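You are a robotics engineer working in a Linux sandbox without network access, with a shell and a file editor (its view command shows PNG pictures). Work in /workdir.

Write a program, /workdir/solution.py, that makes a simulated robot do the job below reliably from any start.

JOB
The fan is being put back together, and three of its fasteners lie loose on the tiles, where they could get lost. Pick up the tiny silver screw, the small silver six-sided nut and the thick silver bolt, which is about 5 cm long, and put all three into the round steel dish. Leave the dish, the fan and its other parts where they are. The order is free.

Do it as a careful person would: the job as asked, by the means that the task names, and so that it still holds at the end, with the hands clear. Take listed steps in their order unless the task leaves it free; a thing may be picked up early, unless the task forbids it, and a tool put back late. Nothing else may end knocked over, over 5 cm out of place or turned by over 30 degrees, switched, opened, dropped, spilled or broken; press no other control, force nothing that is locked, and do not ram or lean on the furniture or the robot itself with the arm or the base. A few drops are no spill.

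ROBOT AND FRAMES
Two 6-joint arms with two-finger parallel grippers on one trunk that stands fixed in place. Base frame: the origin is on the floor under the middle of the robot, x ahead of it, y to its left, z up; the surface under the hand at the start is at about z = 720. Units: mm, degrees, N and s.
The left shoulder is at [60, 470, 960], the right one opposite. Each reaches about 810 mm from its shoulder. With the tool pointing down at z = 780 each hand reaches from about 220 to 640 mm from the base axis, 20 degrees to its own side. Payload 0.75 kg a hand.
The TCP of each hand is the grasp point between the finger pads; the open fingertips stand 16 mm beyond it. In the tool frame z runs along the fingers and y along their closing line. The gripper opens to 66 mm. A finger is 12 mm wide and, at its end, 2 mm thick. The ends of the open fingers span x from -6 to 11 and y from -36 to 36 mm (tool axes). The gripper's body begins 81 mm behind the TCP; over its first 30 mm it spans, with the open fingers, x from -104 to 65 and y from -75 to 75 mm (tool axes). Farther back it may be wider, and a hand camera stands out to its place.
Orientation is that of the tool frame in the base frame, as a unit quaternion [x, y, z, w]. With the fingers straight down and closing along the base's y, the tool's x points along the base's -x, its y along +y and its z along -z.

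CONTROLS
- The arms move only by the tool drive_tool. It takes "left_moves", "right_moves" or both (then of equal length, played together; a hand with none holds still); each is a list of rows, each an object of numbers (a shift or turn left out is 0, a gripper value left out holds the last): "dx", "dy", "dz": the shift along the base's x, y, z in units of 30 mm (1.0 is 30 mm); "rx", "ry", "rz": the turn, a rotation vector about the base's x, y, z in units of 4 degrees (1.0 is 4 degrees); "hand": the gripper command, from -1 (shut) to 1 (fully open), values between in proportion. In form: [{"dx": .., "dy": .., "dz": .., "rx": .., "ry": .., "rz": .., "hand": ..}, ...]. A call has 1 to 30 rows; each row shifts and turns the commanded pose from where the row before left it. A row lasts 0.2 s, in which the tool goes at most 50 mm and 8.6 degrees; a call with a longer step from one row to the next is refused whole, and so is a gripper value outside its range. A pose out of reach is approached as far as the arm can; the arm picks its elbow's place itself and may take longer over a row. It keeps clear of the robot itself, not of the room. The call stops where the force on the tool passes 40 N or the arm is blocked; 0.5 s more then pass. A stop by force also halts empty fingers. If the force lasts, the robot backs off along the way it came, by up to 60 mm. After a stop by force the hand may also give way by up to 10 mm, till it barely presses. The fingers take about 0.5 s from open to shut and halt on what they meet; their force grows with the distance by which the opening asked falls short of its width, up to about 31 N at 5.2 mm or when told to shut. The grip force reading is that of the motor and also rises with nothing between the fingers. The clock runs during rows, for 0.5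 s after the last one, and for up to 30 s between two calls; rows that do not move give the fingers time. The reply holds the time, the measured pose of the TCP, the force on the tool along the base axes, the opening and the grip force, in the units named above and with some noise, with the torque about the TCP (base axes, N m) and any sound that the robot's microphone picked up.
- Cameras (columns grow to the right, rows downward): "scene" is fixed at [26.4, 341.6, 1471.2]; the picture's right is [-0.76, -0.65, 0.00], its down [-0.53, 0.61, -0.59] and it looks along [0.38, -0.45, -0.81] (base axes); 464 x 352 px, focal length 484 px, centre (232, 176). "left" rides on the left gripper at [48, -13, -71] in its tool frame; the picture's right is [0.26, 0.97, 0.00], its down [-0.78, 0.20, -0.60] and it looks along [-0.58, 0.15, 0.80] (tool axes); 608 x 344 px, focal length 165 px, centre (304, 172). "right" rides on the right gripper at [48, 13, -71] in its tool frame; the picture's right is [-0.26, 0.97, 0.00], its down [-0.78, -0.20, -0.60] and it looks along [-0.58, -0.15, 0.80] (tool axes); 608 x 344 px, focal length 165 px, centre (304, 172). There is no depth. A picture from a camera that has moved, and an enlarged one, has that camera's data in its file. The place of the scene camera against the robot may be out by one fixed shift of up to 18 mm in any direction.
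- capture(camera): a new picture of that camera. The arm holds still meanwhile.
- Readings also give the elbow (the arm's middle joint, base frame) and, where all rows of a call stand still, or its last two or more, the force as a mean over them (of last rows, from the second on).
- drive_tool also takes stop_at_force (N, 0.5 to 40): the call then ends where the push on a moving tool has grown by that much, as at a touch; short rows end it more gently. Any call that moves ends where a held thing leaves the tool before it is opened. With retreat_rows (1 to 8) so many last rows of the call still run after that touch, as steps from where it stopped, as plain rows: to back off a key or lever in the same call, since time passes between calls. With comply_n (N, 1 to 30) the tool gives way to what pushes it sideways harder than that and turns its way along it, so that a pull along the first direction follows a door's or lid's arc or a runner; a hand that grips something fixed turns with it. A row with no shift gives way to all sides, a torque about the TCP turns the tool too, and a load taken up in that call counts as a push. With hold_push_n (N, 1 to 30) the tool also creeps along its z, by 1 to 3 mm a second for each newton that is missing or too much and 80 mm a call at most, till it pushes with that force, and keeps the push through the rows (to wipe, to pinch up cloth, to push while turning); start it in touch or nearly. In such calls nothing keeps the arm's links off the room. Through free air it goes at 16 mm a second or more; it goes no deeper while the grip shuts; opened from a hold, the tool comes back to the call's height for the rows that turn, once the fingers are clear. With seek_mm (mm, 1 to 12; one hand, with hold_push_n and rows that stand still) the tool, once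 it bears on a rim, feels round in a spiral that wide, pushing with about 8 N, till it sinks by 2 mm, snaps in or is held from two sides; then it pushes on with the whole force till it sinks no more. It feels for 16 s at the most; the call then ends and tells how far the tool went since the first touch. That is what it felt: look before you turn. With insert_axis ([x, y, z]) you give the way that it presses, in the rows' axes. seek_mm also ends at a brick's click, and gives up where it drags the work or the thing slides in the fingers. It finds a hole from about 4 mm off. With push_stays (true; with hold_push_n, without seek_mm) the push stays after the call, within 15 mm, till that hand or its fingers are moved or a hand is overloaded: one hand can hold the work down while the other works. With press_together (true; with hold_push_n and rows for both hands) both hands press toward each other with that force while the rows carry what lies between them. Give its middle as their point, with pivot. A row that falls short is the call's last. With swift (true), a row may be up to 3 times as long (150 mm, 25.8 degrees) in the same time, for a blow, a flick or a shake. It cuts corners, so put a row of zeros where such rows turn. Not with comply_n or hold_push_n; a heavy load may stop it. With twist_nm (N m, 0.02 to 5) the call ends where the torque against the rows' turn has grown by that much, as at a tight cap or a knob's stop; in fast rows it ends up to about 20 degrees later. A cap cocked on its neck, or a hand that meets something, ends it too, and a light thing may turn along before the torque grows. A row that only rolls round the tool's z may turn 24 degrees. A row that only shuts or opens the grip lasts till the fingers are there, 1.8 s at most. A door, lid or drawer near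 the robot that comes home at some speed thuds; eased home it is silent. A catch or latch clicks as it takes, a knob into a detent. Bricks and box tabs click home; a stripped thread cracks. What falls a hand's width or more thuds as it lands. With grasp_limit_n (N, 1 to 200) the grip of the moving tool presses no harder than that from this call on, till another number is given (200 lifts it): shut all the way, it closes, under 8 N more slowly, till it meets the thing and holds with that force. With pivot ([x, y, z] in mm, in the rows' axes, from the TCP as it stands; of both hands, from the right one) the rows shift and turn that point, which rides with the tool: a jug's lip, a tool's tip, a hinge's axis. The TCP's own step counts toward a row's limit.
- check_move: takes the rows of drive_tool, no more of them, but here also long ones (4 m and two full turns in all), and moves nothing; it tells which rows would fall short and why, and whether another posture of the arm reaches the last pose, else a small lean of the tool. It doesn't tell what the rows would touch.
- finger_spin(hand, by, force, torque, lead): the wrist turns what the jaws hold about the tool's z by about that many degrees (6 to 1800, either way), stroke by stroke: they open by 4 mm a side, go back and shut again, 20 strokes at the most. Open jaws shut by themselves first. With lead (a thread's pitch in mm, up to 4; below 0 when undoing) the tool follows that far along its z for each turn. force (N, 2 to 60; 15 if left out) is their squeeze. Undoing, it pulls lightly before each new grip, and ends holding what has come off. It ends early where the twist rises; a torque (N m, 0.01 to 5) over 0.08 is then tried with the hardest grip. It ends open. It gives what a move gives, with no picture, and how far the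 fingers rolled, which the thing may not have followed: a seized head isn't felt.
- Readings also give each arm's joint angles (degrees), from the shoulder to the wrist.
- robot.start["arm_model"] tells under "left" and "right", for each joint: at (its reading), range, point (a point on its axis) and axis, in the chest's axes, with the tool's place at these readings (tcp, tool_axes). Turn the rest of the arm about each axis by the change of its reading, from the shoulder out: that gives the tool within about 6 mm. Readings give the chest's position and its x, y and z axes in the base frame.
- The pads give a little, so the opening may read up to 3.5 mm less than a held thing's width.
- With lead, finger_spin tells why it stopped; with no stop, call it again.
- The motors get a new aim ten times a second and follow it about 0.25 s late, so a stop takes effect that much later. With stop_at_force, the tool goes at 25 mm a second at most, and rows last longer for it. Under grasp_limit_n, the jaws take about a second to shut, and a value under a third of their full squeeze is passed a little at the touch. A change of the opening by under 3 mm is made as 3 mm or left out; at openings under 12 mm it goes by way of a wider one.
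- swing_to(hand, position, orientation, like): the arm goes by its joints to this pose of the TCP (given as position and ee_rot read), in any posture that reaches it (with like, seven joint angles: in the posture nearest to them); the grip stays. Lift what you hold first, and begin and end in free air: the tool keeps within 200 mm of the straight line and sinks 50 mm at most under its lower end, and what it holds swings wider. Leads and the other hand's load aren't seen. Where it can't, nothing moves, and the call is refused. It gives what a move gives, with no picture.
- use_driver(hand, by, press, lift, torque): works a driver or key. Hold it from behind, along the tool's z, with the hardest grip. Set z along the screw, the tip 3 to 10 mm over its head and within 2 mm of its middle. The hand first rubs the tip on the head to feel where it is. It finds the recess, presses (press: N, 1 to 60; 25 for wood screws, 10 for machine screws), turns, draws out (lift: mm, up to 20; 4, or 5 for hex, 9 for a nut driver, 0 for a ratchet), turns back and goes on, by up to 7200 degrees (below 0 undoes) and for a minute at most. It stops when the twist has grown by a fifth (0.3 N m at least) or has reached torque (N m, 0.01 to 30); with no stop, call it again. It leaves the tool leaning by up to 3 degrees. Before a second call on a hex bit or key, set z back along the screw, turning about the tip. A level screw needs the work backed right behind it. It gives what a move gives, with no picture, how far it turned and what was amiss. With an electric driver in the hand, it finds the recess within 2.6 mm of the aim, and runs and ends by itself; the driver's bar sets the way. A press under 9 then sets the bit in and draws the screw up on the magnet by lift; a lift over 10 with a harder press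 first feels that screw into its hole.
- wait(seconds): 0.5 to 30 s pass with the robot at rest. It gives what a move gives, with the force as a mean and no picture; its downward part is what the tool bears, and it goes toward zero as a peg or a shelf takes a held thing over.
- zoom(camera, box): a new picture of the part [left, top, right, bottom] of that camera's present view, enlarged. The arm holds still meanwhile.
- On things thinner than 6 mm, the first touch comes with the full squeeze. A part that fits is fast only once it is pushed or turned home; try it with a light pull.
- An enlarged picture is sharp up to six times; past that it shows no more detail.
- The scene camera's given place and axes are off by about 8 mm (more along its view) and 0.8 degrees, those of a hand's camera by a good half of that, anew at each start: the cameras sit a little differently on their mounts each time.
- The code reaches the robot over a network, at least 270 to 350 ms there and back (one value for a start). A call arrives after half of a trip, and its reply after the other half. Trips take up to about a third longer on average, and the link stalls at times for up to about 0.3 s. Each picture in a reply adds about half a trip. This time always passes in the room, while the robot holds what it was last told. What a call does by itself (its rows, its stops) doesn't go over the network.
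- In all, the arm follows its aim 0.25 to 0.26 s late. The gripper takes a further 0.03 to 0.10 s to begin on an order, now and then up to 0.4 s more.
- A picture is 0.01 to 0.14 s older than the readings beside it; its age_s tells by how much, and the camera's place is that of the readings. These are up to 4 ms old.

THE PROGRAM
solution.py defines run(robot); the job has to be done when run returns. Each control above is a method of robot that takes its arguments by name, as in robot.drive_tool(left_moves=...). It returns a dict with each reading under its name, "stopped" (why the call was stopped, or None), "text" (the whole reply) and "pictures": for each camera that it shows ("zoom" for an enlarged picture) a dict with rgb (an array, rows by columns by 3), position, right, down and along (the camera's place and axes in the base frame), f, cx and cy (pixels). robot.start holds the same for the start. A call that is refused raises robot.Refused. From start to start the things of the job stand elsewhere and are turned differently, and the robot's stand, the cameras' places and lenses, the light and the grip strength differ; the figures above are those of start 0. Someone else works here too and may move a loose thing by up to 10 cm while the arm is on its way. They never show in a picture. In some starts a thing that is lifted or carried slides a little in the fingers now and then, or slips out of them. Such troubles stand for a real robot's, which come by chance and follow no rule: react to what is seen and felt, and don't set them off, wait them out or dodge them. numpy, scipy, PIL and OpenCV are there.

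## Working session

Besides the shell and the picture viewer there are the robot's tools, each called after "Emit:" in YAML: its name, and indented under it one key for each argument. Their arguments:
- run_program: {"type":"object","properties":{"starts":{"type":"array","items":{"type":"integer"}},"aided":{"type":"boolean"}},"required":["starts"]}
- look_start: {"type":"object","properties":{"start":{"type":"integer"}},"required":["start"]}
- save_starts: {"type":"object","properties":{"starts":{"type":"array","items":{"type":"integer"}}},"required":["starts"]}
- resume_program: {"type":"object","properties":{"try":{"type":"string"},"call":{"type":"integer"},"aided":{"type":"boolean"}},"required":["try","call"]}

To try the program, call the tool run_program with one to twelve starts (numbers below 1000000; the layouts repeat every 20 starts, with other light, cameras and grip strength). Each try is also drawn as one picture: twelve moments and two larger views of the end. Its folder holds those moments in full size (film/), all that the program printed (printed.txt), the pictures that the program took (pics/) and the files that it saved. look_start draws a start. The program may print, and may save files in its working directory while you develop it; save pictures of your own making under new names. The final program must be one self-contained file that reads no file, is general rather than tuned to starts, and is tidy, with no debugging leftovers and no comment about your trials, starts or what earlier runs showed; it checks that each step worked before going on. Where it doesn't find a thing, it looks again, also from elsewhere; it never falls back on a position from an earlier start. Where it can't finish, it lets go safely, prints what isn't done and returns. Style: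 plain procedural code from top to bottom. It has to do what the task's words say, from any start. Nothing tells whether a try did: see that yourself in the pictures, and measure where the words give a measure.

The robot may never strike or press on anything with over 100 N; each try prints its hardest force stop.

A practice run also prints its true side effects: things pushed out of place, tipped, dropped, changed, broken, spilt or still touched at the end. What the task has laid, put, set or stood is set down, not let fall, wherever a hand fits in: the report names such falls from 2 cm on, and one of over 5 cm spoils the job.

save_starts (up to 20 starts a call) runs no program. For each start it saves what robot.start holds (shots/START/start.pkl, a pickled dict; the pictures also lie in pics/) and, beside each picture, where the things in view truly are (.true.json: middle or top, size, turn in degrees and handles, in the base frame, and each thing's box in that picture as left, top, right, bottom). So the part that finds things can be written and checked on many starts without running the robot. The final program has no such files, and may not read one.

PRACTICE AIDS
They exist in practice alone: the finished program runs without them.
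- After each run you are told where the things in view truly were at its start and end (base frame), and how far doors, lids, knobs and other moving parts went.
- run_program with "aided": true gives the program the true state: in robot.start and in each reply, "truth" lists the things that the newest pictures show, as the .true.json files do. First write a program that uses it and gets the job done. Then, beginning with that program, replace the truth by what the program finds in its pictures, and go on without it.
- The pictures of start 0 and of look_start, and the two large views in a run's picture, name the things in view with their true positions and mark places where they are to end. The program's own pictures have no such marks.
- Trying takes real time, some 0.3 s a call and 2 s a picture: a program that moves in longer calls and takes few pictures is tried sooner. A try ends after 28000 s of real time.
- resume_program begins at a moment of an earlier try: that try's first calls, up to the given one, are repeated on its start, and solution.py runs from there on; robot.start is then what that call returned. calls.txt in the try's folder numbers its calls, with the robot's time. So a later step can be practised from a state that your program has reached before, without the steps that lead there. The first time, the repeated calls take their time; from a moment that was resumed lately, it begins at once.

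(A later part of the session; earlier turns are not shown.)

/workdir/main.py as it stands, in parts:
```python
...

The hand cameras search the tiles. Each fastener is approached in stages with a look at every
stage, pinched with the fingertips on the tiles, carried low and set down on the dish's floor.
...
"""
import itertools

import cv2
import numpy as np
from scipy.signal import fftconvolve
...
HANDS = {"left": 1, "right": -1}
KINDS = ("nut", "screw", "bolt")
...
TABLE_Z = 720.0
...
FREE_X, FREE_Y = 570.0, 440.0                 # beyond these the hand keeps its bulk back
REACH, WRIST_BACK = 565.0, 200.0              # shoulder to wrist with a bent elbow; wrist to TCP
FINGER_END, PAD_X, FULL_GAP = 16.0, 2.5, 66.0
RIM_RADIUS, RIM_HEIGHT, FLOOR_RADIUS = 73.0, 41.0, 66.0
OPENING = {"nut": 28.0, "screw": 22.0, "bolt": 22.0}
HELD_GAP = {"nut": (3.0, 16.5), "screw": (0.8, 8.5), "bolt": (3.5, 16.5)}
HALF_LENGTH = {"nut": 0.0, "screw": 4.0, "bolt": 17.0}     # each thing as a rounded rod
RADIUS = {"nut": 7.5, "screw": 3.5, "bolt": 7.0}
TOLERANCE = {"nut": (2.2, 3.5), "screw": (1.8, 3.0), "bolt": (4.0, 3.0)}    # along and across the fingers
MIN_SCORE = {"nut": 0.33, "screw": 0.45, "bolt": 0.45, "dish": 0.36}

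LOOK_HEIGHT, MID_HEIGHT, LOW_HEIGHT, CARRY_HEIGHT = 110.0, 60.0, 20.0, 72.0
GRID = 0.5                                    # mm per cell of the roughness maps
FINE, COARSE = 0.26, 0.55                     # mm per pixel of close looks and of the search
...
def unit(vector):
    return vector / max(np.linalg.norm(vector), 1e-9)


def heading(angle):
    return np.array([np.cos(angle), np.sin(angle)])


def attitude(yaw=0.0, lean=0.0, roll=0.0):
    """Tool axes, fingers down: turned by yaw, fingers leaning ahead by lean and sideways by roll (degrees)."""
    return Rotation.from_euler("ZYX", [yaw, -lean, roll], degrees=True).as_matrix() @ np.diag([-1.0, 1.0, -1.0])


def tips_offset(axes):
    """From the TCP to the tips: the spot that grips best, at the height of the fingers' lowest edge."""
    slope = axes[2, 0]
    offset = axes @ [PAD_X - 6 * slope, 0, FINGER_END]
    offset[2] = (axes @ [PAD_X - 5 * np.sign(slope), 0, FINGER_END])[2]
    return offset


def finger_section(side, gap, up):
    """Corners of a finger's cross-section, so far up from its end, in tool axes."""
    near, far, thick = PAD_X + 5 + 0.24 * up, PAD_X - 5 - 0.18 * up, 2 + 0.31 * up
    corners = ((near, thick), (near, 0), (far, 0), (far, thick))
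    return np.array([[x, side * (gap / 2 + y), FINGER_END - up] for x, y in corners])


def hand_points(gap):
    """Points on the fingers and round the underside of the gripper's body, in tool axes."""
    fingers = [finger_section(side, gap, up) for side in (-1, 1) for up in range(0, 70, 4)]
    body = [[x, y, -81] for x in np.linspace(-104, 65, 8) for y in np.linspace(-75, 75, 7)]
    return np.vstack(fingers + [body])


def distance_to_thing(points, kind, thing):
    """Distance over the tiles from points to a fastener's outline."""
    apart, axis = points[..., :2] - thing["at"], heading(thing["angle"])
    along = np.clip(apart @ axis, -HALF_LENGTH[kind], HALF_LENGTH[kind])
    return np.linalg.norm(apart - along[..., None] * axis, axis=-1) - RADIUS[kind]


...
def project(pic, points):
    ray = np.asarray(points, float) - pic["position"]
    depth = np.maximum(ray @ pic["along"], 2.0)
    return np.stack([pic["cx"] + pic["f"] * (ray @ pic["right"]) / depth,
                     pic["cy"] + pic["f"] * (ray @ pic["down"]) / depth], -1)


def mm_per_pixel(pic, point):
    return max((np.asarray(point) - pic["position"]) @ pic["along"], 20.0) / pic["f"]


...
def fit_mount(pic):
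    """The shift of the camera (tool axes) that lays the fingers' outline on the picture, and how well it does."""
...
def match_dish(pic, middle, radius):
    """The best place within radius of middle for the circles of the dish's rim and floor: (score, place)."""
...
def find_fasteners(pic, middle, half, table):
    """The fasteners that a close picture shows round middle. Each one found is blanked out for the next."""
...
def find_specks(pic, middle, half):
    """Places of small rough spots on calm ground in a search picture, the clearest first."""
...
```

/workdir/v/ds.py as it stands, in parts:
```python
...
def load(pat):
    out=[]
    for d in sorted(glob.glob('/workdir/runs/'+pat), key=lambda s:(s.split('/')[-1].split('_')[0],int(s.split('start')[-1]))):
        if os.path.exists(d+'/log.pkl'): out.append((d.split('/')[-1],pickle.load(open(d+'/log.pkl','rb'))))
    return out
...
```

```bash
cd /workdir && cat xlib.py && cat solution.py && cat v/ds.py && cat v/cal.py && cat v/f8.py && ls v runs
```

```text
import numpy as np, pickle
from scipy.spatial.transform import Rotation as Rot
DOWN=Rot.from_quat([0,1,0,0])
def proj(p,P):
    d=np.asarray(P,float)-p['position']; z=d@p['along']
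    return np.stack([p['cx']+p['f']*(d@p['right'])/z,p['cy']+p['f']*(d@p['down'])/z],-1)
class X:
    def __init__(s,robot):
        s.r=robot; s.st=robot.start; s.last=s.st; s.log=[dict(tag='start',rep=s.st,state=s.st)]
        s.aim={h:[np.array(s.st[h+'_position']),Rot.from_quat(s.st[h+'_ee_rot'])] for h in('left','right')}
    def pos(s,h): return np.array(s.last[h+'_position'])
    def go(s,h,pts,R=None,gap=None,speed=40,still=0,**k):
        pts=np.atleast_2d(np.array(pts,float)); rows=[]
        for p in pts:
            p0,R0=s.aim[h]; R1=R0 if R is None else R
            rv=(R1*R0.inv()).as_rotvec(degrees=True); d=p-p0
            n=max(1,int(np.ceil(max(np.linalg.norm(d)/speed,np.linalg.norm(rv)/8))))
            row=dict(zip(('dx','dy','dz','rx','ry','rz'),map(float,np.r_[d/30/n,rv/4/n])))
            if gap is not None: row['hand']=gap/33-1
            rows+=[row]*n; s.aim[h]=[p,R1]
        rows+=[{}]*still
        for i in range(0,len(rows),30):
            s.last=r=s.r.drive_tool(**{h+'_moves':rows[i:i+30]},**k)
            if r['stopped']:
                print('STOP',r['stopped']); s.aim[h]=[s.pos(h),Rot.from_quat(r[h+'_ee_rot'])]; break
        s.log.append(dict(tag='move',hand=h,aim=s.aim[h][0].copy(),aimq=s.aim[h][1].as_quat(),rep=r,state=r))
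        return r
    def pic(s,tag,cam,box=None,**k):
        r=s.r.capture(camera=cam) if box is None else s.r.zoom(camera=cam,box=list(box))
        s.log.append(dict(tag=tag,cam=cam,pic=list(r['pictures'].values())[0],truth=r.get('truth'),state={a:b for a,b in s.last.items() if a not in('pictures','truth')},**k))
        return s.log[-1]['pic']
    def save(s): pickle.dump(s.log,open('log.pkl','wb'))
def att(yaw=0,lean=0):
    return Rot.from_euler('z',yaw,degrees=True)*Rot.from_euler('y',-lean,degrees=True)*DOWN
import sys; sys.path.insert(0,'/workdir')
from xlib import *
BOX=[229,85,379,170]
def run(robot):
    x=X(robot); T={t['name']:np.array(t['centre']) for t in robot.start['truth']}
    T['plate screw']=T['pivot bolt']+[42,310,-3]
    x.log[0]['T']=T
    for h,sg in (('left',1),('right',-1)):
        x.go(h,[350,sg*200,980],att(),gap=66,still=2)
        x.pic('calib',h,[229,100,379,185])
        x.pic('wide',h)
        x.pic('survey',h,[203,5,406,120])
        x.go(h,[430,sg*200,980],att(0,20),still=2)
        x.pic('survey',h,[203,5,406,120])
    for name,h in (('pivot nut','left'),('plate screw','left'),('pivot bolt','right')):
        P=T[name]; sg=1 if h=='left' else -1
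        lean=float(np.clip((P[0]-450)/4,0,20)); R=att(0,lean); z=R.apply([0,0,1])
        def tcp(height): return np.r_[P[:2],720+height]-16*z
        x.go(h,tcp(200),R,gap=30)
        for height in (110,50,18):
            if height<50 and np.linalg.norm((P-T['steel parts dish'])[:2])<125: continue
            x.go(h,tcp(height-5),R,still=2)
            x.pic('close',h,[229,70,379,155] if height>60 else BOX,name=name,height=height)
        x.go(h,tcp(150),R)
        if name!='pivot nut':
            D=T['steel parts dish']; S=np.array([60,sg*470]); d=D[:2]-S; yaw=np.degrees(np.arctan2(d[1],d[0]))
            lean=float(np.degrees(np.arcsin(np.clip((np.linalg.norm(d)-550)/216,0,1))))
            R=att(yaw,lean); z=R.apply([0,0,1])
            for height in (150,65):
                x.go(h,np.r_[D[:2],720+height]-16*z,R,gap=8,still=2)
                x.pic('dish',h,height=height)
                x.pic('dishz',h,[152,20,456,192],height=height)
            x.go(h,np.r_[D[:2],720+200]-16*z,R)
            x.go(h,[330,sg*300,980],att())
    x.save()
import pickle, glob, numpy as np, cv2, os
def load(pat):
    out=[]
    for d in sorted(glob.glob('/workdir/runs/'+pat), key=lambda s:(s.split('/')[-1].split('_')[0],int(s.split('start')[-1]))):
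        if os.path.exists(d+'/log.pkl'): out.append((d.split('/')[-1],pickle.load(open(d+'/log.pkl','rb'))))
    return out
def tile(ims,cols,out='/workdir/v/a.png',sc=1,labels=None):
    ims=[np.ascontiguousarray(cv2.resize(i,None,fx=sc,fy=sc,interpolation=cv2.INTER_AREA)) for i in ims]
    H=max(i.shape[0] for i in ims); W=max(i.shape[1] for i in ims)
    M=np.zeros(((len(ims)+cols-1)//cols*H,cols*W,3),np.uint8)
    for k,i in enumerate(ims):
        if i.ndim==2: i=cv2.cvtColor(i,cv2.COLOR_GRAY2RGB)
        if labels: cv2.putText(i,str(labels[k]),(2,11),0,0.38,(255,255,0),1)
        M[k//cols*H:k//cols*H+i.shape[0],k%cols*W:k%cols*W+i.shape[1]]=i
    cv2.imwrite(out,M[:,:,::-1])
from ds import *
from scipy.spatial.transform import Rotation as Rot
from scipy.optimize import least_squares
np.set_printoptions(precision=2,suppress=True,linewidth=200)
def proj(p,P):
    d=np.asarray(P,float)-p['position']; z=d@p['along']
    return np.stack([p['cx']+p['f']*(d@p['right'])/z,p['cy']+p['f']*(d@p['down'])/z],-1)
def tool(e):
    h=e['cam']; return np.array(e['state'][h+'_position']),Rot.from_quat(e['state'][h+'_ee_rot']).as_matrix(),e['state'][h+'_finger_gap']
def tips(e):
    p=e['pic']; t,R,g=tool(e)
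    grey=cv2.GaussianBlur(p['rgb'].astype(np.float32).mean(2),(0,0),1)
    dark=(grey<0.45*np.percentile(grey,75)).astype(np.uint8)
    dark=cv2.morphologyEx(dark,cv2.MORPH_OPEN,np.ones((3,3)))
    n,lab=cv2.connectedComponents(dark); out=[]
    for s,part in((-1,lab[200:,:200]),(1,lab[200:,-200:])):
        k=np.bincount(part[part>0]).argmax()
        v,u=np.nonzero(lab==k)
        a=proj(p,t+R@[6,s*g/2,16]); d=proj(p,t+R@[7,s*(g/2-0.7),16])-a
        i=np.argmax(u*d[0]+v*d[1]); out.append([u[i]+.5,v[i]+.5])
    return np.array(out,float)
def calib(e):
    p=e['pic']; t,R,g=tool(e); uv=tips(e)
    P=t+np.array([[6,-g/2,16],[6,g/2,16]])@R.T
    f=lambda s:(proj(p,P-R@s)-uv).ravel()
    r=least_squares(f,np.zeros(3)); return r.x,r.fun,uv
def dataset(pat):
    out=[]
    for n,L in load(pat):
        import per; S={e['cam']:per.fit_mount(dict(e['pic'],**dict(zip(('tcp','axes','gap'),tool(e)))))[0] for e in L if e['tag']=='calib'}
        for e in L:
            if 'pic' in e and e['cam'] in S:
                t,R,g=tool(e); e['pic']=dict(e['pic']); e['pic']['position']=e['pic']['position']+R@S[e['cam']]
                e['pic'].update(tcp=t,axes=R,gap=g)
                e['run']=n; e['T']=L[0].get('T'); out.append(e)
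    return out
def topview(p,c,half,z,res):
    g=np.arange(-half,half,res)+res/2
    X,Y=np.meshgrid(c[0]+g,c[1]+g,indexing='ij')
    uv=proj(p,np.stack([X,Y,np.full_like(X,z)],-1)).astype(np.float32)-.5
    return cv2.remap(p['rgb'],uv[...,0],uv[...,1],cv2.INTER_LINEAR)
if __name__=='__main__':
  for n,L in load('006_*'):
    print(n,*[(calib(e)[0],abs(calib(e)[1]).max().round(1)) for e in L if e['tag']=='calib'])
from cal import *
import sys; sys.path.insert(0,'/workdir')
import main as m
E=pickle.load(open('e6.pkl','rb'))
last=None
rec=[]
for nm in('match_nut','match_rod'):
    def w(*a,f=getattr(m,nm)):
        r=f(*a); rec.append(r); return r
    setattr(m,nm,w)
for e in E:
    if e['tag']=='close':
        k=e['name'].split()[1]; c=e['T'][e['name']]
        if last!=(e['run'],k): print(); print(e['run'][9:],k,end=': '); last=(e['run'],k)
        rec.clear(); f=m.find_fasteners(e['pic'],c,48,720)
        r=rec[['nut','bolt','screw'].index(k)]
        print(*[('%2d'%(x['score']*100)).join('[]' if x is r else '  ') for x in rec],(r['at']-c[:2]).round(),'%d'%np.degrees(r['angle']),end=' | ')
runs:
002_start12
003_start0
004_start0
005_start0
006_start1
006_start12
006_start13
006_start15
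006_start2
006_start3
006_start4
006_start5
006_start6
006_start7

v:
a.png
b.png
cal.py
cam.py
ds.py
e6.pkl
f1.py
f2.py
f3.py
f4.py
f5.py
f6.py
f7.py
f8.py
m0.png
m12.png
m16.png
m4.png
m8.png
map.py
mont.py
per.py
tile.py
```

View /workdir/start0/pics/000_scene.png

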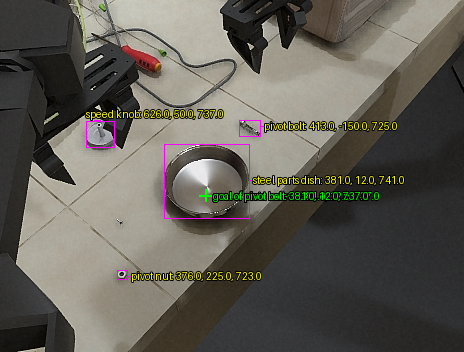

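```bash
cd /workdir && ls runs/005_start0 runs/006_start4 && cat runs/005_start0/calls.txt | cut -c1-250 | head -60 && cat runs/005_start0/printed.txt | head -80
```

```text
runs/005_start0:
calls.txt
film
film.png
log.pkl
pics
printed.txt
solution.py

runs/006_start4:
calls.txt
film
film.png
log.pkl
pics
printed.txt
solution.py
1 1.9 s drive_tool
2 6.8 s drive_tool
3 7.2 s zoom
4 8.4 s drive_tool
5 8.8 s zoom
[467.6, 150.7, 902.2] [0.025, 0.426, -0.154, 0.891] [ 0.01758564  0.42482592 -0.15187804  0.89227055]
[468.0, 150.0, 902.3] [0.023, 0.425, -0.157, 0.891] [ 0.28796236 -0.31283222  0.73832455 -0.52353657]
```

```bash
cd /workdir && python3 -c "
import pickle,json
s=pickle.load(open('shots/0/start.pkl','rb'))
print([k for k in s])
print(s['arm_model'])
import glob
for f in sorted(glob.glob('shots/0/pics/*.true.json'))[:3]:
    print(f); print(open(f).read()[:2500])
"
```

```text
['stopped', 'text', 'time', 'left_position', 'left_ee_rot', 'left_ft_force', 'left_ft_torque', 'left_finger_gap', 'left_grip_force', 'left_joint angles', 'left_elbow', 'right_position', 'right_ee_rot', 'right_ft_force', 'right_ft_torque', 'right_finger_gap', 'right_grip_force', 'right_joint angles', 'right_elbow', 'chest position', 'chest axes', 'pictures', 'arm_model']
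{'left': {'at': [40.95, 8.89, 0.0, 84.45, -0.04, 87.44, 40.82], 'range': [[-175.0, 175.0], [-104.0, 70.0], [0.0, 0.0], [2.0, 178.0], [-175.0, 175.0], [-105.0, 126.0], [-175.0, 175.0]], 'point': [[60.0, 470.0, -48.0], [60.0, 470.0, 0.0], [60.0, 470.0, 0.0], [139.4, 401.1, 287.2], [290.2, 270.2, 275.6], [365.6, 204.8, 269.7], [364.6, 205.8, 165.0]], 'axis': [[0.0, 0.0, -1.0], [0.6555, 0.7552, 0.0], [0.0, 0.0, 0.0], [0.6555, 0.7552, 0.0], [-0.754, 0.6543, 0.0582], [0.6555, 0.7552, 0.0008], [0.0098, -0.0095, 0.9999]], 'slides': [False, False, False, False, False, False, False], 'tcp': [363.7, 206.7, 70.0], 'tool_axes': [[-1.0, 0.0015, 0.009], [0.0016, 1.0, 0.0095], [-0.009, 0.0095, -0.9999]]}, 'right': {'at': [53.16, 22.82, 0.0, 70.65, 0.0, 87.3, 53.07], 'range': [[-175.0, 175.0], [-104.0, 70.0], [0.0, 0.0], [2.0, 178.0], [-175.0, 175.0], [-105.0, 126.0], [-175.0, 175.0]], 'point': [[60.0, -470.0, -48.1], [60.0, -470.0, 0.0], [60.0, -470.0, 0.0], [162.7, -332.9, 253.4], [282.4, -173.2, 241.3], [342.2, -93.3, 235.2], [341.4, -94.4, 130.5]], 'axis': [[0.0, 0.0, 1.0], [-0.8003, 0.5995, 0.0], [0.0, 0.0, 0.0], [-0.8003, 0.5995, 0.0], [0.5984, 0.7989, -0.0607], [-0.8003, 0.5995, 0.0001], [-0.0082, -0.0108, -0.9999]], 'slides': [False, False, False, False, False, False, False], 'tcp': [340.7, -95.4, 35.5], 'tool_axes': [[-1.0, -0.0007, 0.0074], [-0.0008, 0.9999, -0.0108], [-0.0074, -0.0108, -0.9999]]}}
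shots/0/pics/000_left.true.json
{"time_s": 0.0, "things": [{"name": "steel parts dish", "centre": [381.0, 12.0, 741.0], "size": [150.0, 146.0, 42.0], "yaw": -136.0, "tilt": 0, "foot_top_z": [720.0, 762.0], "box": [154, 9, 244, 110]}, {"name": "pivot nut", "centre": [376.0, 225.0, 723.0], "size": [15.0, 13.0, 6.0], "yaw": -20.0, "tilt": 0, "foot_top_z": [720.0, 726.0], "box": [313, 85, 320, 93]}, {"name": "pivot bolt", "centre": [413.0, -150.0, 725.0], "size": [15.0, 13.0, 46.0], "yaw": -90.0, "tilt": 94, "foot_top_z": [717.0, 733.0], "box": [121, 48, 136, 77]}, {"name": "speed knob", "centre": [626.0, 50.0, 737.0], "size": [62.0, 62.0, 35.0], "yaw": -50.0, "tilt": 180, "foot_top_z": [720.0, 755.0], "handles": [[626.0, 50.0, 727.0]], "box": [234, 162, 245, 177]}]}
shots/0/pics/000_right.true.json
{"time_s": 0.0, "things": [{"name": "steel parts dish", "centre": [381.0, 12.0, 741.0], "size": [150.0, 146.0, 42.0], "yaw": -136.0, "tilt": 0, "foot_top_z": [720.0, 762.0], "box": [334, 44, 423, 137]}, {"name": "pivot nut", "centre": [376.0, 225.0, 723.0], "size": [15.0, 13.0, 6.0], "yaw": -20.0, "tilt": 0, "foot_top_z": [720.0, 726.0], "box": [491, 51, 504, 62]}, {"name": "pivot bolt", "centre": [413.0, -150.0, 725.0], "size": [15.0, 13.0, 46.0], "yaw": -90.0, "tilt": 94, "foot_top_z": [717.0, 733.0], "box": [291, 118, 301, 139]}, {"name": "speed knob", "centre": [626.0, 50.0, 737.0], "size": [62.0, 62.0, 35.0], "yaw": -50.0, "tilt": 180, "foot_top_z": [720.0, 755.0], "handles": [[626.0, 50.0, 727.0]], "box": [375, 175, 396, 194]}]}
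shots/0/pics/000_scene.true.json
{"time_s": 0.0, "things": [{"name": "steel parts dish", "centre": [381.0, 12.0, 741.0], "size": [150.0, 146.0, 42.0], "yaw": -136.0, "tilt": 0, "foot_top_z": [720.0, 762.0], "box": [164, 144, 249, 218]}, {"name": "pivot nut", "centre": [376.0, 225.0, 723.0], "size": [15.0, 13.0, 6.0], "yaw": -20.0, "tilt": 0, "foot_top_z": [720.0, 726.0], "box": [117, 270, 127, 279]}, {"name": "pivot bolt", "centre": [413.0, -150.0, 725.0], "size": [15.0, 13.0, 46.0], "yaw": -90.0, "tilt": 94, "foot_top_z": [717.0, 733.0], "box": [239, 120, 260, 136]}, {"name": "speed knob", "centre": [626.0, 50.0, 737.0], "size": [62.0, 62.0, 35.0], "yaw": -50.0, "tilt": 180, "foot_top_z": [720.0, 755.0], "handles": [[626.0, 50.0, 727.0]], "box": [86, 121, 114, 147]}]}
```

View /workdir/runs/006_start12/film.png

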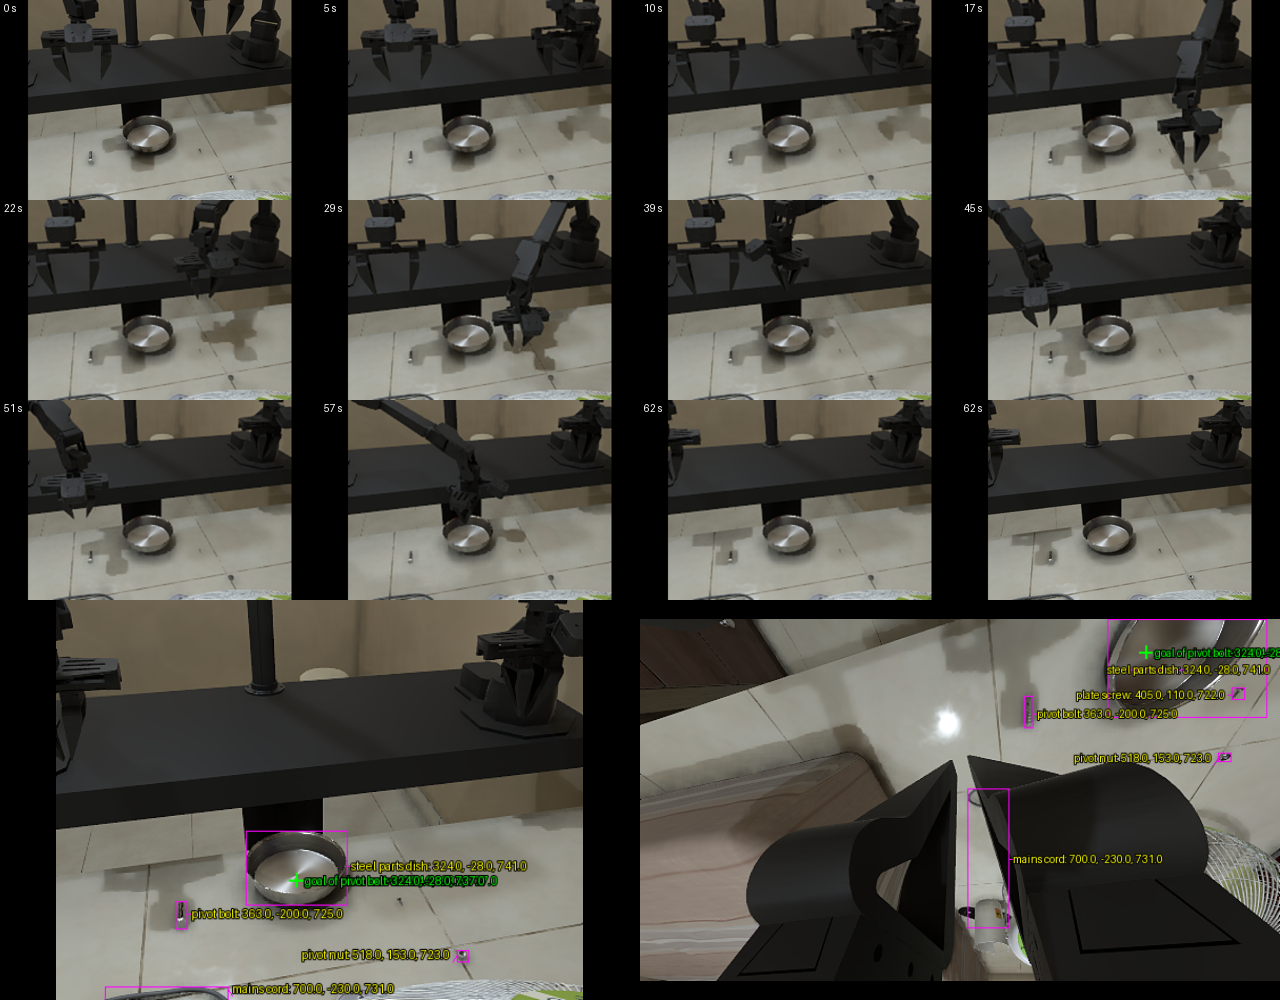

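View /workdir/v/m0.png

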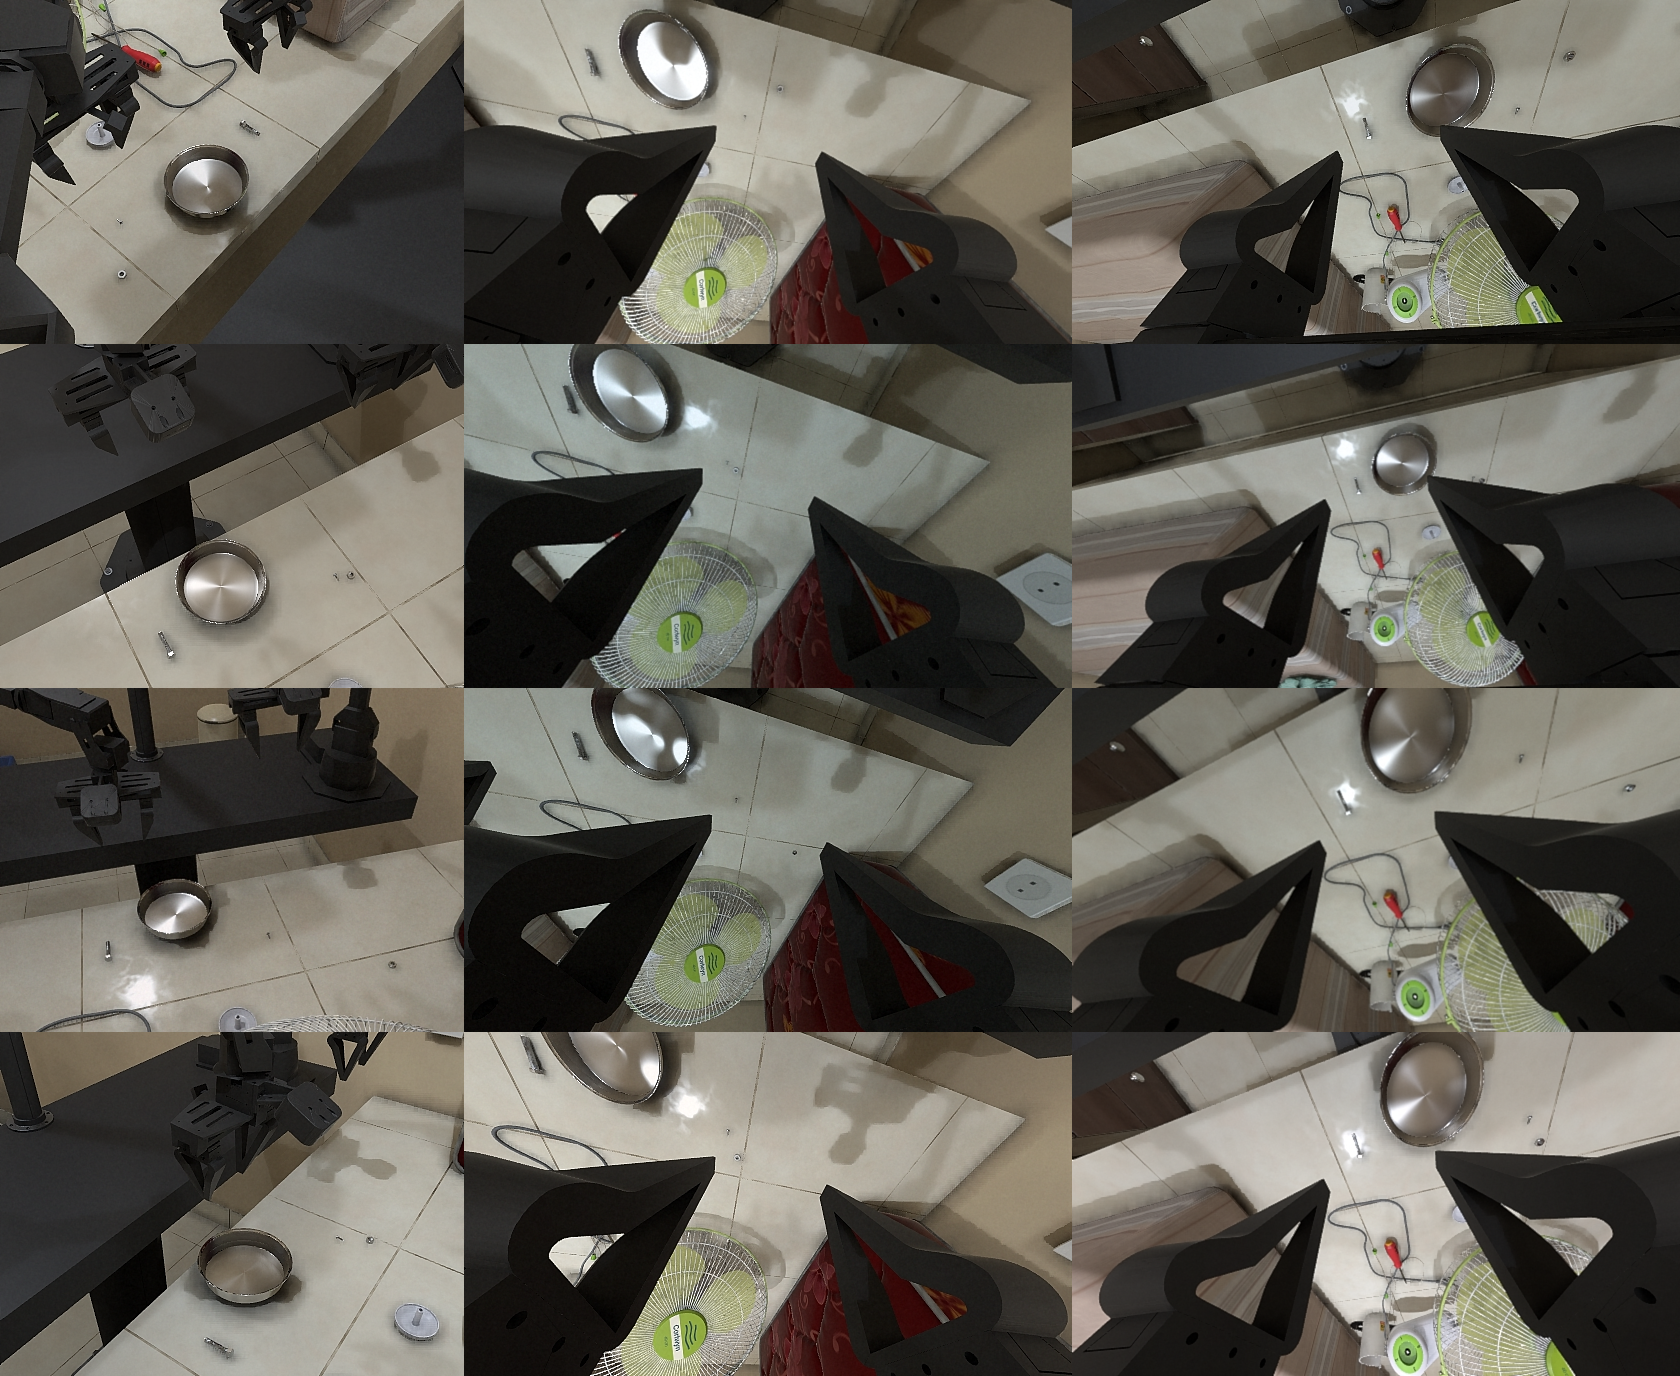

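```bash
cd /workdir && cp main.py v/main_per.py && python3 - <<'EOF'
s=open('main.py').read()
s=s.replace('import itertools\n\nimport cv2','import itertools\nfrom types import SimpleNamespace\n\nimport cv2')
s=s.replace('LOOK_HEIGHT, MID_HEIGHT, LOW_HEIGHT, CARRY_HEIGHT = 110.0, 60.0, 20.0, 72.0','SEARCH_HEIGHT, LOOK_HEIGHT, MID_HEIGHT, LOW_HEIGHT, CARRY_HEIGHT = 220.0, 110.0, 60.0, 20.0, 72.0')
s=s.replace('MIN_SCORE = {"nut": 0.33','MIN_SCORE = {"nut": 0.38')
s=s.replace('''    return np.vstack(fingers + [body])
''','''    camera = [[65, y, -58] for y in (-35, 0, 35)]
    return np.vstack(fingers + [body, camera])
''')
s=s.replace('''def finger_section(''','''def tool_frame(pose):
    """TCP and tool axes for a pose, which is the place of the tips followed by yaw, lean and roll."""
    axes = attitude(*pose[3:])
    return pose[:3] - tips_offset(axes), axes


def at_height(pose, z):
    return np.r_[pose[:2], z, pose[3:]]


def shoulder(hand):
    return np.array([60.0, 470.0 * HANDS[hand], 960.0])


def finger_section(''',1)
s+='''

# ---------------------------------------------------------------- moving

def measured_frame(rig, hand):
    return np.array(rig.now[hand + "_position"]), Rotation.from_quat(rig.now[hand + "_ee_rot"]).as_matrix()


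def measured_pose(rig, hand):
    tcp, axes = measured_frame(rig, hand)
    yaw, pitch, roll = Rotation.from_matrix(axes @ attitude()).as_euler("ZYX", degrees=True)
    return np.r_[tcp + tips_offset(axes), yaw, -pitch, roll]


def drive(rig, hand, poses, step=40.0, rest=2):
    """Lead the hand through the poses in rows of at most step, resting at each pose."""
    rows = []
    for pose in poses:
        change = pose - rig.aim[hand]
        count = int(max(np.linalg.norm(change[:3]) / step, np.abs(change[3:]).sum() / 7)) + 1
        frames = [tool_frame(rig.aim[hand] + change * row / count) for row in range(count + 1)]
        for (tcp, axes), (next_tcp, next_axes) in zip(frames, frames[1:]):
            turn = Rotation.from_matrix(next_axes @ axes.T).as_rotvec(degrees=True)
            rows.append(dict(zip(("dx", "dy", "dz", "rx", "ry", "rz"), np.r_[(next_tcp - tcp) / 30, turn / 4].tolist())))
        rows += [{}] * rest
        rig.aim[hand] = pose
    for first in range(0, len(rows), 30):
        rig.now = rig.robot.drive_tool(**{hand + "_moves": rows[first:first + 30]})
        if rig.now["stopped"] or "out of reach" in rig.now["text"]:
            rig.aim[hand] = measured_pose(rig, hand)
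            raise RuntimeError(f"the {hand} arm stopped: {rig.now['stopped'] or 'out of reach'}")


def set_gap(rig, hand, gap):
    rig.now = rig.robot.drive_tool(**{hand + "_moves": [{"hand": 2 * gap / FULL_GAP - 1}, {}]})


def rise(rig, hand, height, step=30.0):
    if rig.aim[hand][2] < TABLE_Z + height:
        drive(rig, hand, [at_height(rig.aim[hand], TABLE_Z + height)], step, rest=0)


def park(rig, hand):
    pose = np.array([310.0, 340.0 * HANDS[hand], TABLE_Z + SEARCH_HEIGHT + 30, 0, 0, 0])
    if not np.allclose(rig.aim[hand], pose):
        rise(rig, hand, LOOK_HEIGHT)
        drive(rig, hand, [pose])


def travel(rig, hand, pose):
    """Take the other hand out of the way, then go to a pose high over the tiles."""
    park(rig, "left" if hand == "right" else "right")
    rise(rig, hand, LOOK_HEIGHT)
    drive(rig, hand, [pose])


def approach(rig, hand, pose):
    """Go to a pose by a small loop that is always the same, so that the arm's lag repeats and can be allowed for."""
    aim = pose - rig.lag[hand]
    outward = unit(aim[:2] - shoulder(hand)[:2])
    sideways = np.array([-outward[1], outward[0]])
    above = at_height(aim, aim[2] + 18)
    aside = above + np.r_[np.copysign(5, sideways @ (aim[:2] - rig.dish)) * sideways - 8 * outward, 0, 0, 0, 0]
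    clear = [at_height(rig.aim[hand], above[2])] if rig.aim[hand][2] < above[2] else []
    drive(rig, hand, clear + [aside, above, aim], step=20.0)
    rig.lag[hand] = np.r_[(measured_pose(rig, hand) - aim)[:3], 0, 0, 0]


def touch_down(rig, hand, floor):
    """Lower the hand in short steps till it stalls near the height floor; returns the height of its lowest edge."""
    height = measured_pose(rig, hand)[2]
    drive(rig, hand, [at_height(rig.aim[hand], rig.aim[hand][2] - max(height - floor - 13, 3))], step=8.0, rest=1)
    height, pressed = measured_pose(rig, hand)[2], 0.0
    while pressed < 4.0:
        if height < floor - 15:
            raise RuntimeError("the fingers met no surface")
        drive(rig, hand, [at_height(rig.aim[hand], rig.aim[hand][2] - 2.5)], rest=0)
        sunk = height - measured_pose(rig, hand)[2]
        height, pressed = height - sunk, pressed + 2.5 - sunk if sunk < 1.6 else 0.0
    tcp, axes = measured_frame(rig, hand)
    return (tcp + hand_points(rig.now[hand + "_finger_gap"]) @ axes.T)[:, 2].min()


# ---------------------------------------------------------------- looking

def take_picture(rig, hand, box=None):
    """A hand camera's picture, enlarged to box if given, with the hand's state and the camera's corrected place."""
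    reply = rig.robot.capture(camera=hand) if box is None else rig.robot.zoom(camera=hand, box=box)
    pic = {key: np.asarray(value) for key, value in reply["pictures"][hand if box is None else "zoom"].items()}
    tcp, axes = measured_frame(rig, hand)
    pic.update(tcp=tcp, axes=axes, gap=rig.now[hand + "_finger_gap"], position=pic["position"] + axes @ rig.mount[hand])
    return pic


def look_at(rig, hand, point, resolution):
    """An enlarged picture round a point, at about so many mm per pixel."""
    first, start = rig.robot.start["pictures"][hand], rig.robot.start
    tcp, axes = measured_frame(rig, hand)
    turn = axes @ Rotation.from_quat(start[hand + "_ee_rot"]).as_matrix().T
    camera = dict(first, **{key: turn @ first[key] for key in ("right", "down", "along")})
    camera["position"] = tcp + turn @ np.subtract(first["position"], start[hand + "_position"]) + axes @ rig.mount[hand]
    whole = np.array(first["rgb"].shape[1::-1])
    size = whole * np.clip(resolution / mm_per_pixel(camera, point), 1 / 6, 1)
    corner = np.clip(project(camera, point) - size / 2, 0, whole - size)
    return take_picture(rig, hand, np.r_[corner, corner + size].round().astype(int).tolist())


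def search_poses(hand, shift=0.0):
    for x, y in itertools.product((430.0, 300.0, 560.0), (110.0, 330.0)):
        x, y = x + shift, (y - shift) * HANDS[hand]
        lean = np.clip((x - 300) / 10, 0, 26)
        yield np.array([x, y]), np.array([x + 15 - 230 * np.tan(np.radians(lean)), y, TABLE_Z + SEARCH_HEIGHT, 0, lean, 0])


def calibrate(rig, hand):
    """Learn how the hand's camera sits on its mount from the outline of the open fingers against the tiles."""
    set_gap(rig, hand, FULL_GAP)
    fits = []
    for _, pose in search_poses(hand):
        fits.append(fit_mount(take_picture(rig, hand, [216, 95, 392, 195])))
        if fits[-1][1] > 0.62:
            break
        travel(rig, hand, pose)
    rig.mount[hand] = max(fits, key=lambda fit: fit[1])[0]


def spot_dish(rig, hand, middle, radius):
    """Look for the dish within radius of middle and note its place if it is seen."""
    score, at = match_dish(take_picture(rig, hand), middle, radius)
    if score > MIN_SCORE["dish"]:
        rig.dish = at
    return score > MIN_SCORE["dish"]


def inspect(rig, hand, at, table=TABLE_Z, half=42):
    """The fasteners in a close look at a place."""
    return find_fasteners(look_at(rig, hand, [*at, table + 3], FINE), at, half, table)


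def scan(rig, hand, middle):
    """The fasteners that a look over the tiles round middle and a close look at each speck there show."""
    found = {}
    for at in find_specks(look_at(rig, hand, [*middle, TABLE_Z], COARSE), middle, 170):
        if all(distance_to_thing(at, kind, thing) > 6 for kind, thing in found.items()):
            for kind, thing in inspect(rig, hand, at).items():
                if kind not in found or thing["score"] > found[kind]["score"]:
                    found[kind] = thing
    return found


def search(rig, kinds, near):
    """Go over the tiles, nearest to near first, till the dish and these fasteners have been seen."""
    for shift in (0.0, 45.0):
        stations = [(hand, middle, pose) for hand in HANDS for middle, pose in search_poses(hand, shift)]
        for hand, middle, pose in sorted(stations, key=lambda station: np.linalg.norm(station[1] - near)):
            if rig.dish is not None and all(kind in rig.things for kind in kinds):
                return
            travel(rig, hand, pose)
            set_gap(rig, hand, FULL_GAP)
            if rig.dish is None:
                spot_dish(rig, hand, middle, 200)
            for kind, thing in scan(rig, hand, middle).items():
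                if kind not in rig.things or thing["score"] > rig.things[kind]["score"]:
                    rig.things[kind] = thing


# ---------------------------------------------------------------- choosing poses

def hindrance(rig, hand, pose, points, others):
    """How badly the hand fits at a pose: overstretched, sticking out, or near the dish's rim or other fasteners."""
    tcp, axes = tool_frame(pose)
    points = tcp + points @ axes.T
    height = points[:, 2] - pose[2]
    stretch = np.linalg.norm(tcp - WRIST_BACK * axes[:, 2] - shoulder(hand)) - REACH
    overhang = max(points[:, 0].max() - FREE_X, np.abs(points[:, 1]).max() - FREE_Y)
    side = np.sign(np.linalg.norm(pose[:2] - rig.dish) - RIM_RADIUS)
    room = (side * (np.linalg.norm(points[height < RIM_HEIGHT + 10, :2] - rig.dish, axis=1) - RIM_RADIUS)).min()
    cost = (max(stretch, 0) / 10) ** 2 + max(overhang, 0) / 15 + (max(14 - room, 0) / 3) ** 2
    for kind, thing in others.items():
        cost += (max(10 - distance_to_thing(points[height < 12], kind, thing).min(), 0) / 3) ** 2
    return cost + (pose[3] / 70) ** 2 + (pose[4] / 16) ** 2


def grip_place(kind, thing):
    """Where the tips belong: at the middle, or toward the screw's head, which is what the pads meet."""
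    return thing["at"] + (3.0 if kind == "screw" else 0.0) * heading(thing["angle"])


def plan_grasp(rig, hand, kind):
    """Yaw, lean and roll that close the fingers across the shank or on two flats of the nut."""
    thing, points = rig.things[kind], hand_points(OPENING[kind])
    others = {other: seen for other, seen in rig.things.items() if other != kind}
    period, square = (60, np.degrees(thing["angle"]) + 90) if kind == "nut" else (180, np.degrees(thing["angle"]))
    yaws = np.arange(square % period - 180, 181, period)
    options = []
    for yaw, skew, lean, roll in itertools.product(yaws, (0, -12, 12), range(-20, 26, 5), (0, -7, 7, -14, 14)):
        if abs(yaw + skew) <= 100:
            pose = np.r_[grip_place(kind, thing), TABLE_Z, yaw + skew, lean, roll]
            cost = (skew / 7) ** 2 + (roll / (8 if kind == "bolt" else 4)) ** 2
            options.append((cost + hindrance(rig, hand, pose, points, others), pose[3:]))
    return min(options, key=lambda option: option[0])[1]


def plan_release(rig, hand, kind):
    """A pose on the dish's floor, clear of its wall and of what already lies there."""
    points = np.vstack([hand_points(OPENING[kind]), [[PAD_X + end * (HALF_LENGTH[kind] + RADIUS[kind]), 0, FINGER_END] for end in (-1, 1)]])
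    others = {other: dict(thing, at=rig.dish + thing["at"]) for other, thing in rig.placed.items()}
    options = []
    for bearing, yaw, lean in itertools.product(range(0, 360, 30), range(-60, 61, 15), range(0, 26, 5)):
        pose = np.r_[rig.dish + 26 * heading(np.radians(bearing)), TABLE_Z, yaw, lean, 0]
        crowding = sum(25 / max(distance_to_thing(pose, other, thing), 1) for other, thing in others.items())
        options.append((crowding + hindrance(rig, hand, pose, points, others), pose))
    return min(options, key=lambda option: option[0])[1]


# ---------------------------------------------------------------- the job

def holds(rig, hand, kind):
    return HELD_GAP[kind][0] < rig.now[hand + "_finger_gap"] < HELD_GAP[kind][1]


def miss(rig, hand, kind):
    """How far the tips are off the fastener, along and across the fingers."""
    pose = measured_pose(rig, hand)
    apart = grip_place(kind, rig.things[kind]) - pose[:2]
    return np.abs([apart @ heading(np.radians(pose[3] + turn)) for turn in (0, 90)])


def hover(rig, hand, kind):
    """Come down over the fastener in stages, looking at each, and go on only when it is where the tips are."""
    travel(rig, hand, np.r_[rig.things[kind]["at"], TABLE_Z + LOOK_HEIGHT + 25, plan_grasp(rig, hand, kind)])
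    set_gap(rig, hand, OPENING[kind])
    for height, limit in ((LOOK_HEIGHT, 20.0), (MID_HEIGHT, 9.0), (LOW_HEIGHT, 4.0)):
        for _ in range(4):
            angles = plan_grasp(rig, hand, kind) if height > LOW_HEIGHT else rig.aim[hand][3:]
            approach(rig, hand, np.r_[grip_place(kind, rig.things[kind]), TABLE_Z + height, angles])
            if height == LOOK_HEIGHT:
                spot_dish(rig, hand, rig.dish, 50)
            found = inspect(rig, hand, rig.things.pop(kind)["at"])
            if kind not in found:
                raise RuntimeError(f"the {kind} is not where it was seen")
            rig.things.update(found)
            if miss(rig, hand, kind).max() < limit:
                break
        else:
            raise RuntimeError(f"the hand did not settle over the {kind}")


def pick_up(rig, hand, kind):
    """Set the open fingers on the tiles round the fastener, pinch it and lift it; returns the height of the tiles."""
    angles = rig.aim[hand][3:]
    for slack in (1.0, 1.0, 1.3, 1.6):
        table = touch_down(rig, hand, TABLE_Z)
        rig.things.update(inspect(rig, hand, rig.things[kind]["at"], table, 32))
        if (miss(rig, hand, kind) < slack * np.array(TOLERANCE[kind])).all():
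            break
        approach(rig, hand, np.r_[grip_place(kind, rig.things[kind]), table + LOW_HEIGHT, angles])
    else:
        raise RuntimeError(f"the fingers did not get round the {kind}")
    set_gap(rig, hand, 0.0)
    if not holds(rig, hand, kind):
        raise RuntimeError(f"the fingers missed the {kind}")
    del rig.things[kind]
    drive(rig, hand, [at_height(rig.aim[hand], table + CARRY_HEIGHT)], step=15.0)
    if not holds(rig, hand, kind):
        raise RuntimeError(f"the {kind} slipped out")
    return table


def set_down(rig, hand, kind, floor):
    """Lower what is held till it touches, ease the fingers off the surface, let go and rise."""
    touch_down(rig, hand, floor)
    lowest = measured_pose(rig, hand)[2]
    for step in (9.0, 3.0, 3.0, 3.0, 3.0, 3.0):
        if measured_pose(rig, hand)[2] < lowest + 0.8:
            drive(rig, hand, [at_height(rig.aim[hand], rig.aim[hand][2] + step)], rest=0)
    held = holds(rig, hand, kind)
    set_gap(rig, hand, max(rig.now[hand + "_finger_gap"] + 9, 15))
    rise(rig, hand, CARRY_HEIGHT, step=15.0)
    return held


def put_in_dish(rig, hand, kind, table):
    for radius in (120, 40):
        drive(rig, hand, [at_height(plan_release(rig, hand, kind), table + CARRY_HEIGHT)], step=25.0)
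        if not holds(rig, hand, kind):
            raise RuntimeError(f"the {kind} slipped out")
        if not spot_dish(rig, hand, rig.dish, radius):
            raise RuntimeError("the dish is not where it was seen")
    pose = measured_pose(rig, hand)
    if set_down(rig, hand, kind, table):
        rig.placed[kind] = {"at": pose[:2] - rig.dish, "angle": np.radians(pose[3])}
    inspect(rig, hand, pose[:2])


def run(robot):
    rig = SimpleNamespace(robot=robot, now=robot.start, dish=None, things={}, placed={},
                          mount={hand: np.zeros(3) for hand in HANDS}, lag={hand: np.r_[0, 0, 6.0, 0, 0, 0] for hand in HANDS})
    rig.aim = {hand: measured_pose(rig, hand) for hand in HANDS}
    for hand in HANDS:
        calibrate(rig, hand)
    near = np.array([400.0, 0.0])
    search(rig, KINDS, near)
    for kind in KINDS:
        for attempt in range(4):
            search(rig, [kind], near)
            if kind not in rig.things or rig.dish is None:
                break
            near = rig.things[kind]["at"]
            hand = min(HANDS, key=lambda hand: np.linalg.norm(near - shoulder(hand)[:2]))
            try:
                hover(rig, hand, kind)
                put_in_dish(rig, hand, kind, pick_up(rig, hand, kind))
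                break
            except RuntimeError as trouble:
                print(trouble)
                near = measured_pose(rig, hand)[:2]
                if holds(rig, hand, kind):
                    set_down(rig, hand, kind, TABLE_Z)
                elif rig.now[hand + "_finger_gap"] < 18:
                    set_gap(rig, hand, OPENING[kind])
    travel(rig, "left", np.r_[rig.dish, TABLE_Z + LOOK_HEIGHT, -45, 15, 0])
    set_gap(rig, "left", FULL_GAP)
    look_at(rig, "left", [*rig.dish, TABLE_Z], 0.42)
    for hand in HANDS:
        park(rig, hand)
    print("placed:", list(rig.placed))
'''
open('main.py','w').write(s)
EOF
cat > dev.py <<'EOF'
"""development wrapper: logs everything main.py does"""
import sys, pickle, time, traceback, importlib.util, numpy as np
np.set_printoptions(precision=1,suppress=True,linewidth=200)
spec=importlib.util.spec_from_file_location('main','/workdir/main.py'); m=importlib.util.module_from_spec(spec); spec.loader.exec_module(m)
LOG=[]; TXT=[]; S={'truth':{},'n':0,'rig':None,'t':0,'stack':[]}
NAMES={'pivot nut':'nut','plate screw':'screw','pivot bolt':'bolt','steel parts dish':'dish'}
def say(*a): TXT.append('%3d %5.1f '%(S['n'],S['t'])+'  '*len(S['stack'])+' '.join(str(x) for x in a))
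def note(r):
    for t in r.get('truth') or []:
        if t['name'] in NAMES: S['truth'][NAMES[t['name']]]=np.array(t['centre'])
    if 'time' in r: S['t']=r['time']
class Proxy:
    def __init__(s,r): s.r=r; s.start=r.start; s.Refused=r.Refused; note(r.start)
    def __getattr__(s,k):
        def f(**a):
            r=getattr(s.r,k)(**a); S['n']+=1; note(r)
            if k=='drive_tool':
                h='left' if 'left_moves' in a else 'right'
                LOG.append(dict(tag='move',n=S['n'],hand=h,aim=S['rig'].aim[h].copy() if S['rig'] else None,rep=r,stack=list(S['stack'])))
                if r['stopped'] or 'out of reach' in r['text']: say('STOP',r['text'].replace('\n',' | ')[:260])
                if S['stack'] and S['stack'][-1] in('touch_down','set_down'):
                    say('z aim %.1f'%S['rig'].aim[h][2],np.array(r[h+'_position']),'F',np.array(r[h+'_ft_force']),'gap',r[h+'_finger_gap'])
            return r
        return f
def show(v):
    if isinstance(v,dict) and 'score' in v: return '%.2f@%s/%d'%(v['score'],v['at'],np.degrees(v['angle']))
    if isinstance(v,dict): return '{'+', '.join('%s:%s'%(k,show(x)) for k,x in v.items())+'}' if 'rgb' not in v else 'pic'
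    if isinstance(v,(list,tuple)): return '('+', '.join(show(x) for x in v)+')'
    if isinstance(v,(float,np.floating)): return '%.2f'%v
    if isinstance(v,np.ndarray) and v.size>12: return 'arr'
    return str(v)
def wrap(name,before=False,nest=False):
    if not hasattr(m,name): return
    f=getattr(m,name)
    def g(*a,**k):
        b=list(a)
        if a and hasattr(a[0],'robot'): S['rig']=a[0]; b=b[1:]
        if before: say('>',name,show(b))
        if nest: S['stack'].append(name)
        t=time.process_time()
        try: r=f(*a,**k)
        except RuntimeError as e: say('!!',name,e); raise
        finally:
            if nest: S['stack'].pop()
        if name=='take_picture':
            LOG.append(dict(tag='pic',n=S['n'],hand=a[1],pic=r,T=dict(S['truth']),stack=list(S['stack'])))
            return r
        if b and isinstance(b[0],dict) and 'rgb' in b[0]:
            for e in LOG[::-1]:
                if e['tag']=='pic': e.setdefault('calls',[]).append((name,b[1:],r)); break
        extra=''
        if name=='approach': extra='err %s'%(m.measured_pose(a[0],a[1])-a[2])
        if name=='set_gap': extra='gap %s'%a[0].now[a[1]+'_finger_gap']
        if r is not None or not before: say(name,'' if before else show(b),'->',show(r),extra,'[%.1fs]'%(time.process_time()-t) if time.process_time()-t>1 else '')
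        return r
    setattr(m,name,g)
for n in 'search hover pick_up put_in_dish set_down touch_down calibrate scan check_dish look_into_dish recover let_go'.split(): wrap(n,True,True)
for n in 'take_picture fit_mount match_dish find_fasteners find_specks find_in_dish plan_grasp plan_release approach travel miss set_gap'.split(): wrap(n)
def pr(*a): say('PRINT',*a); print(*a)
m.print=pr
def run(robot):
    p=Proxy(robot); say('truth',show(S['truth']))
    try: m.run(p)
    except Exception: say(traceback.format_exc()); traceback.print_exc()
    say('truth',show(S['truth']))
    pickle.dump(LOG,open('log.pkl','wb')); open('trace.txt','w').write('\n'.join(TXT)+'\n')
EOF
cat > solution.py <<'EOF'
import sys; sys.path.insert(0,'/workdir')
from dev import run
EOF
python3 -c "import dev"
```

```text
(no output)
```

Emit:
run_program:
  starts: [0]
  aided: true

```text
start 0: the program ran to its end; ended at 223 s after 153 calls; force stops 0; side effects: none; picture: runs/007_start0/film.png
truly, at the start (base frame, mm): steel parts dish middle [381.0, 12.0, 741.0], turned -136.0 degrees; pivot nut middle [376.0, 225.0, 723.0], turned -20.0 degrees; pivot bolt middle [413.0, -150.0, 725.0], turned -90.0 degrees; speed knob middle [626.0, 50.0, 737.0], turned -50.0 degrees
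truly, at the end (base frame, mm): plate screw middle [360.0, 7.0, 737.0], turned -109.0 degrees; steel parts dish middle [381.0, 12.0, 741.0], turned -136.0 degrees; pivot nut middle [396.0, 35.0, 737.0], turned -2.0 degrees; pivot bolt middle [389.0, -16.0, 740.0], turned -90.0 degrees
truly, parts that move: fan rotor turns from 0 (shut) to 360 (open) degrees: 0 at the start, 0 to 0 on the way, 0 at the end
placed: ['nut', 'screw', 'bolt']
```

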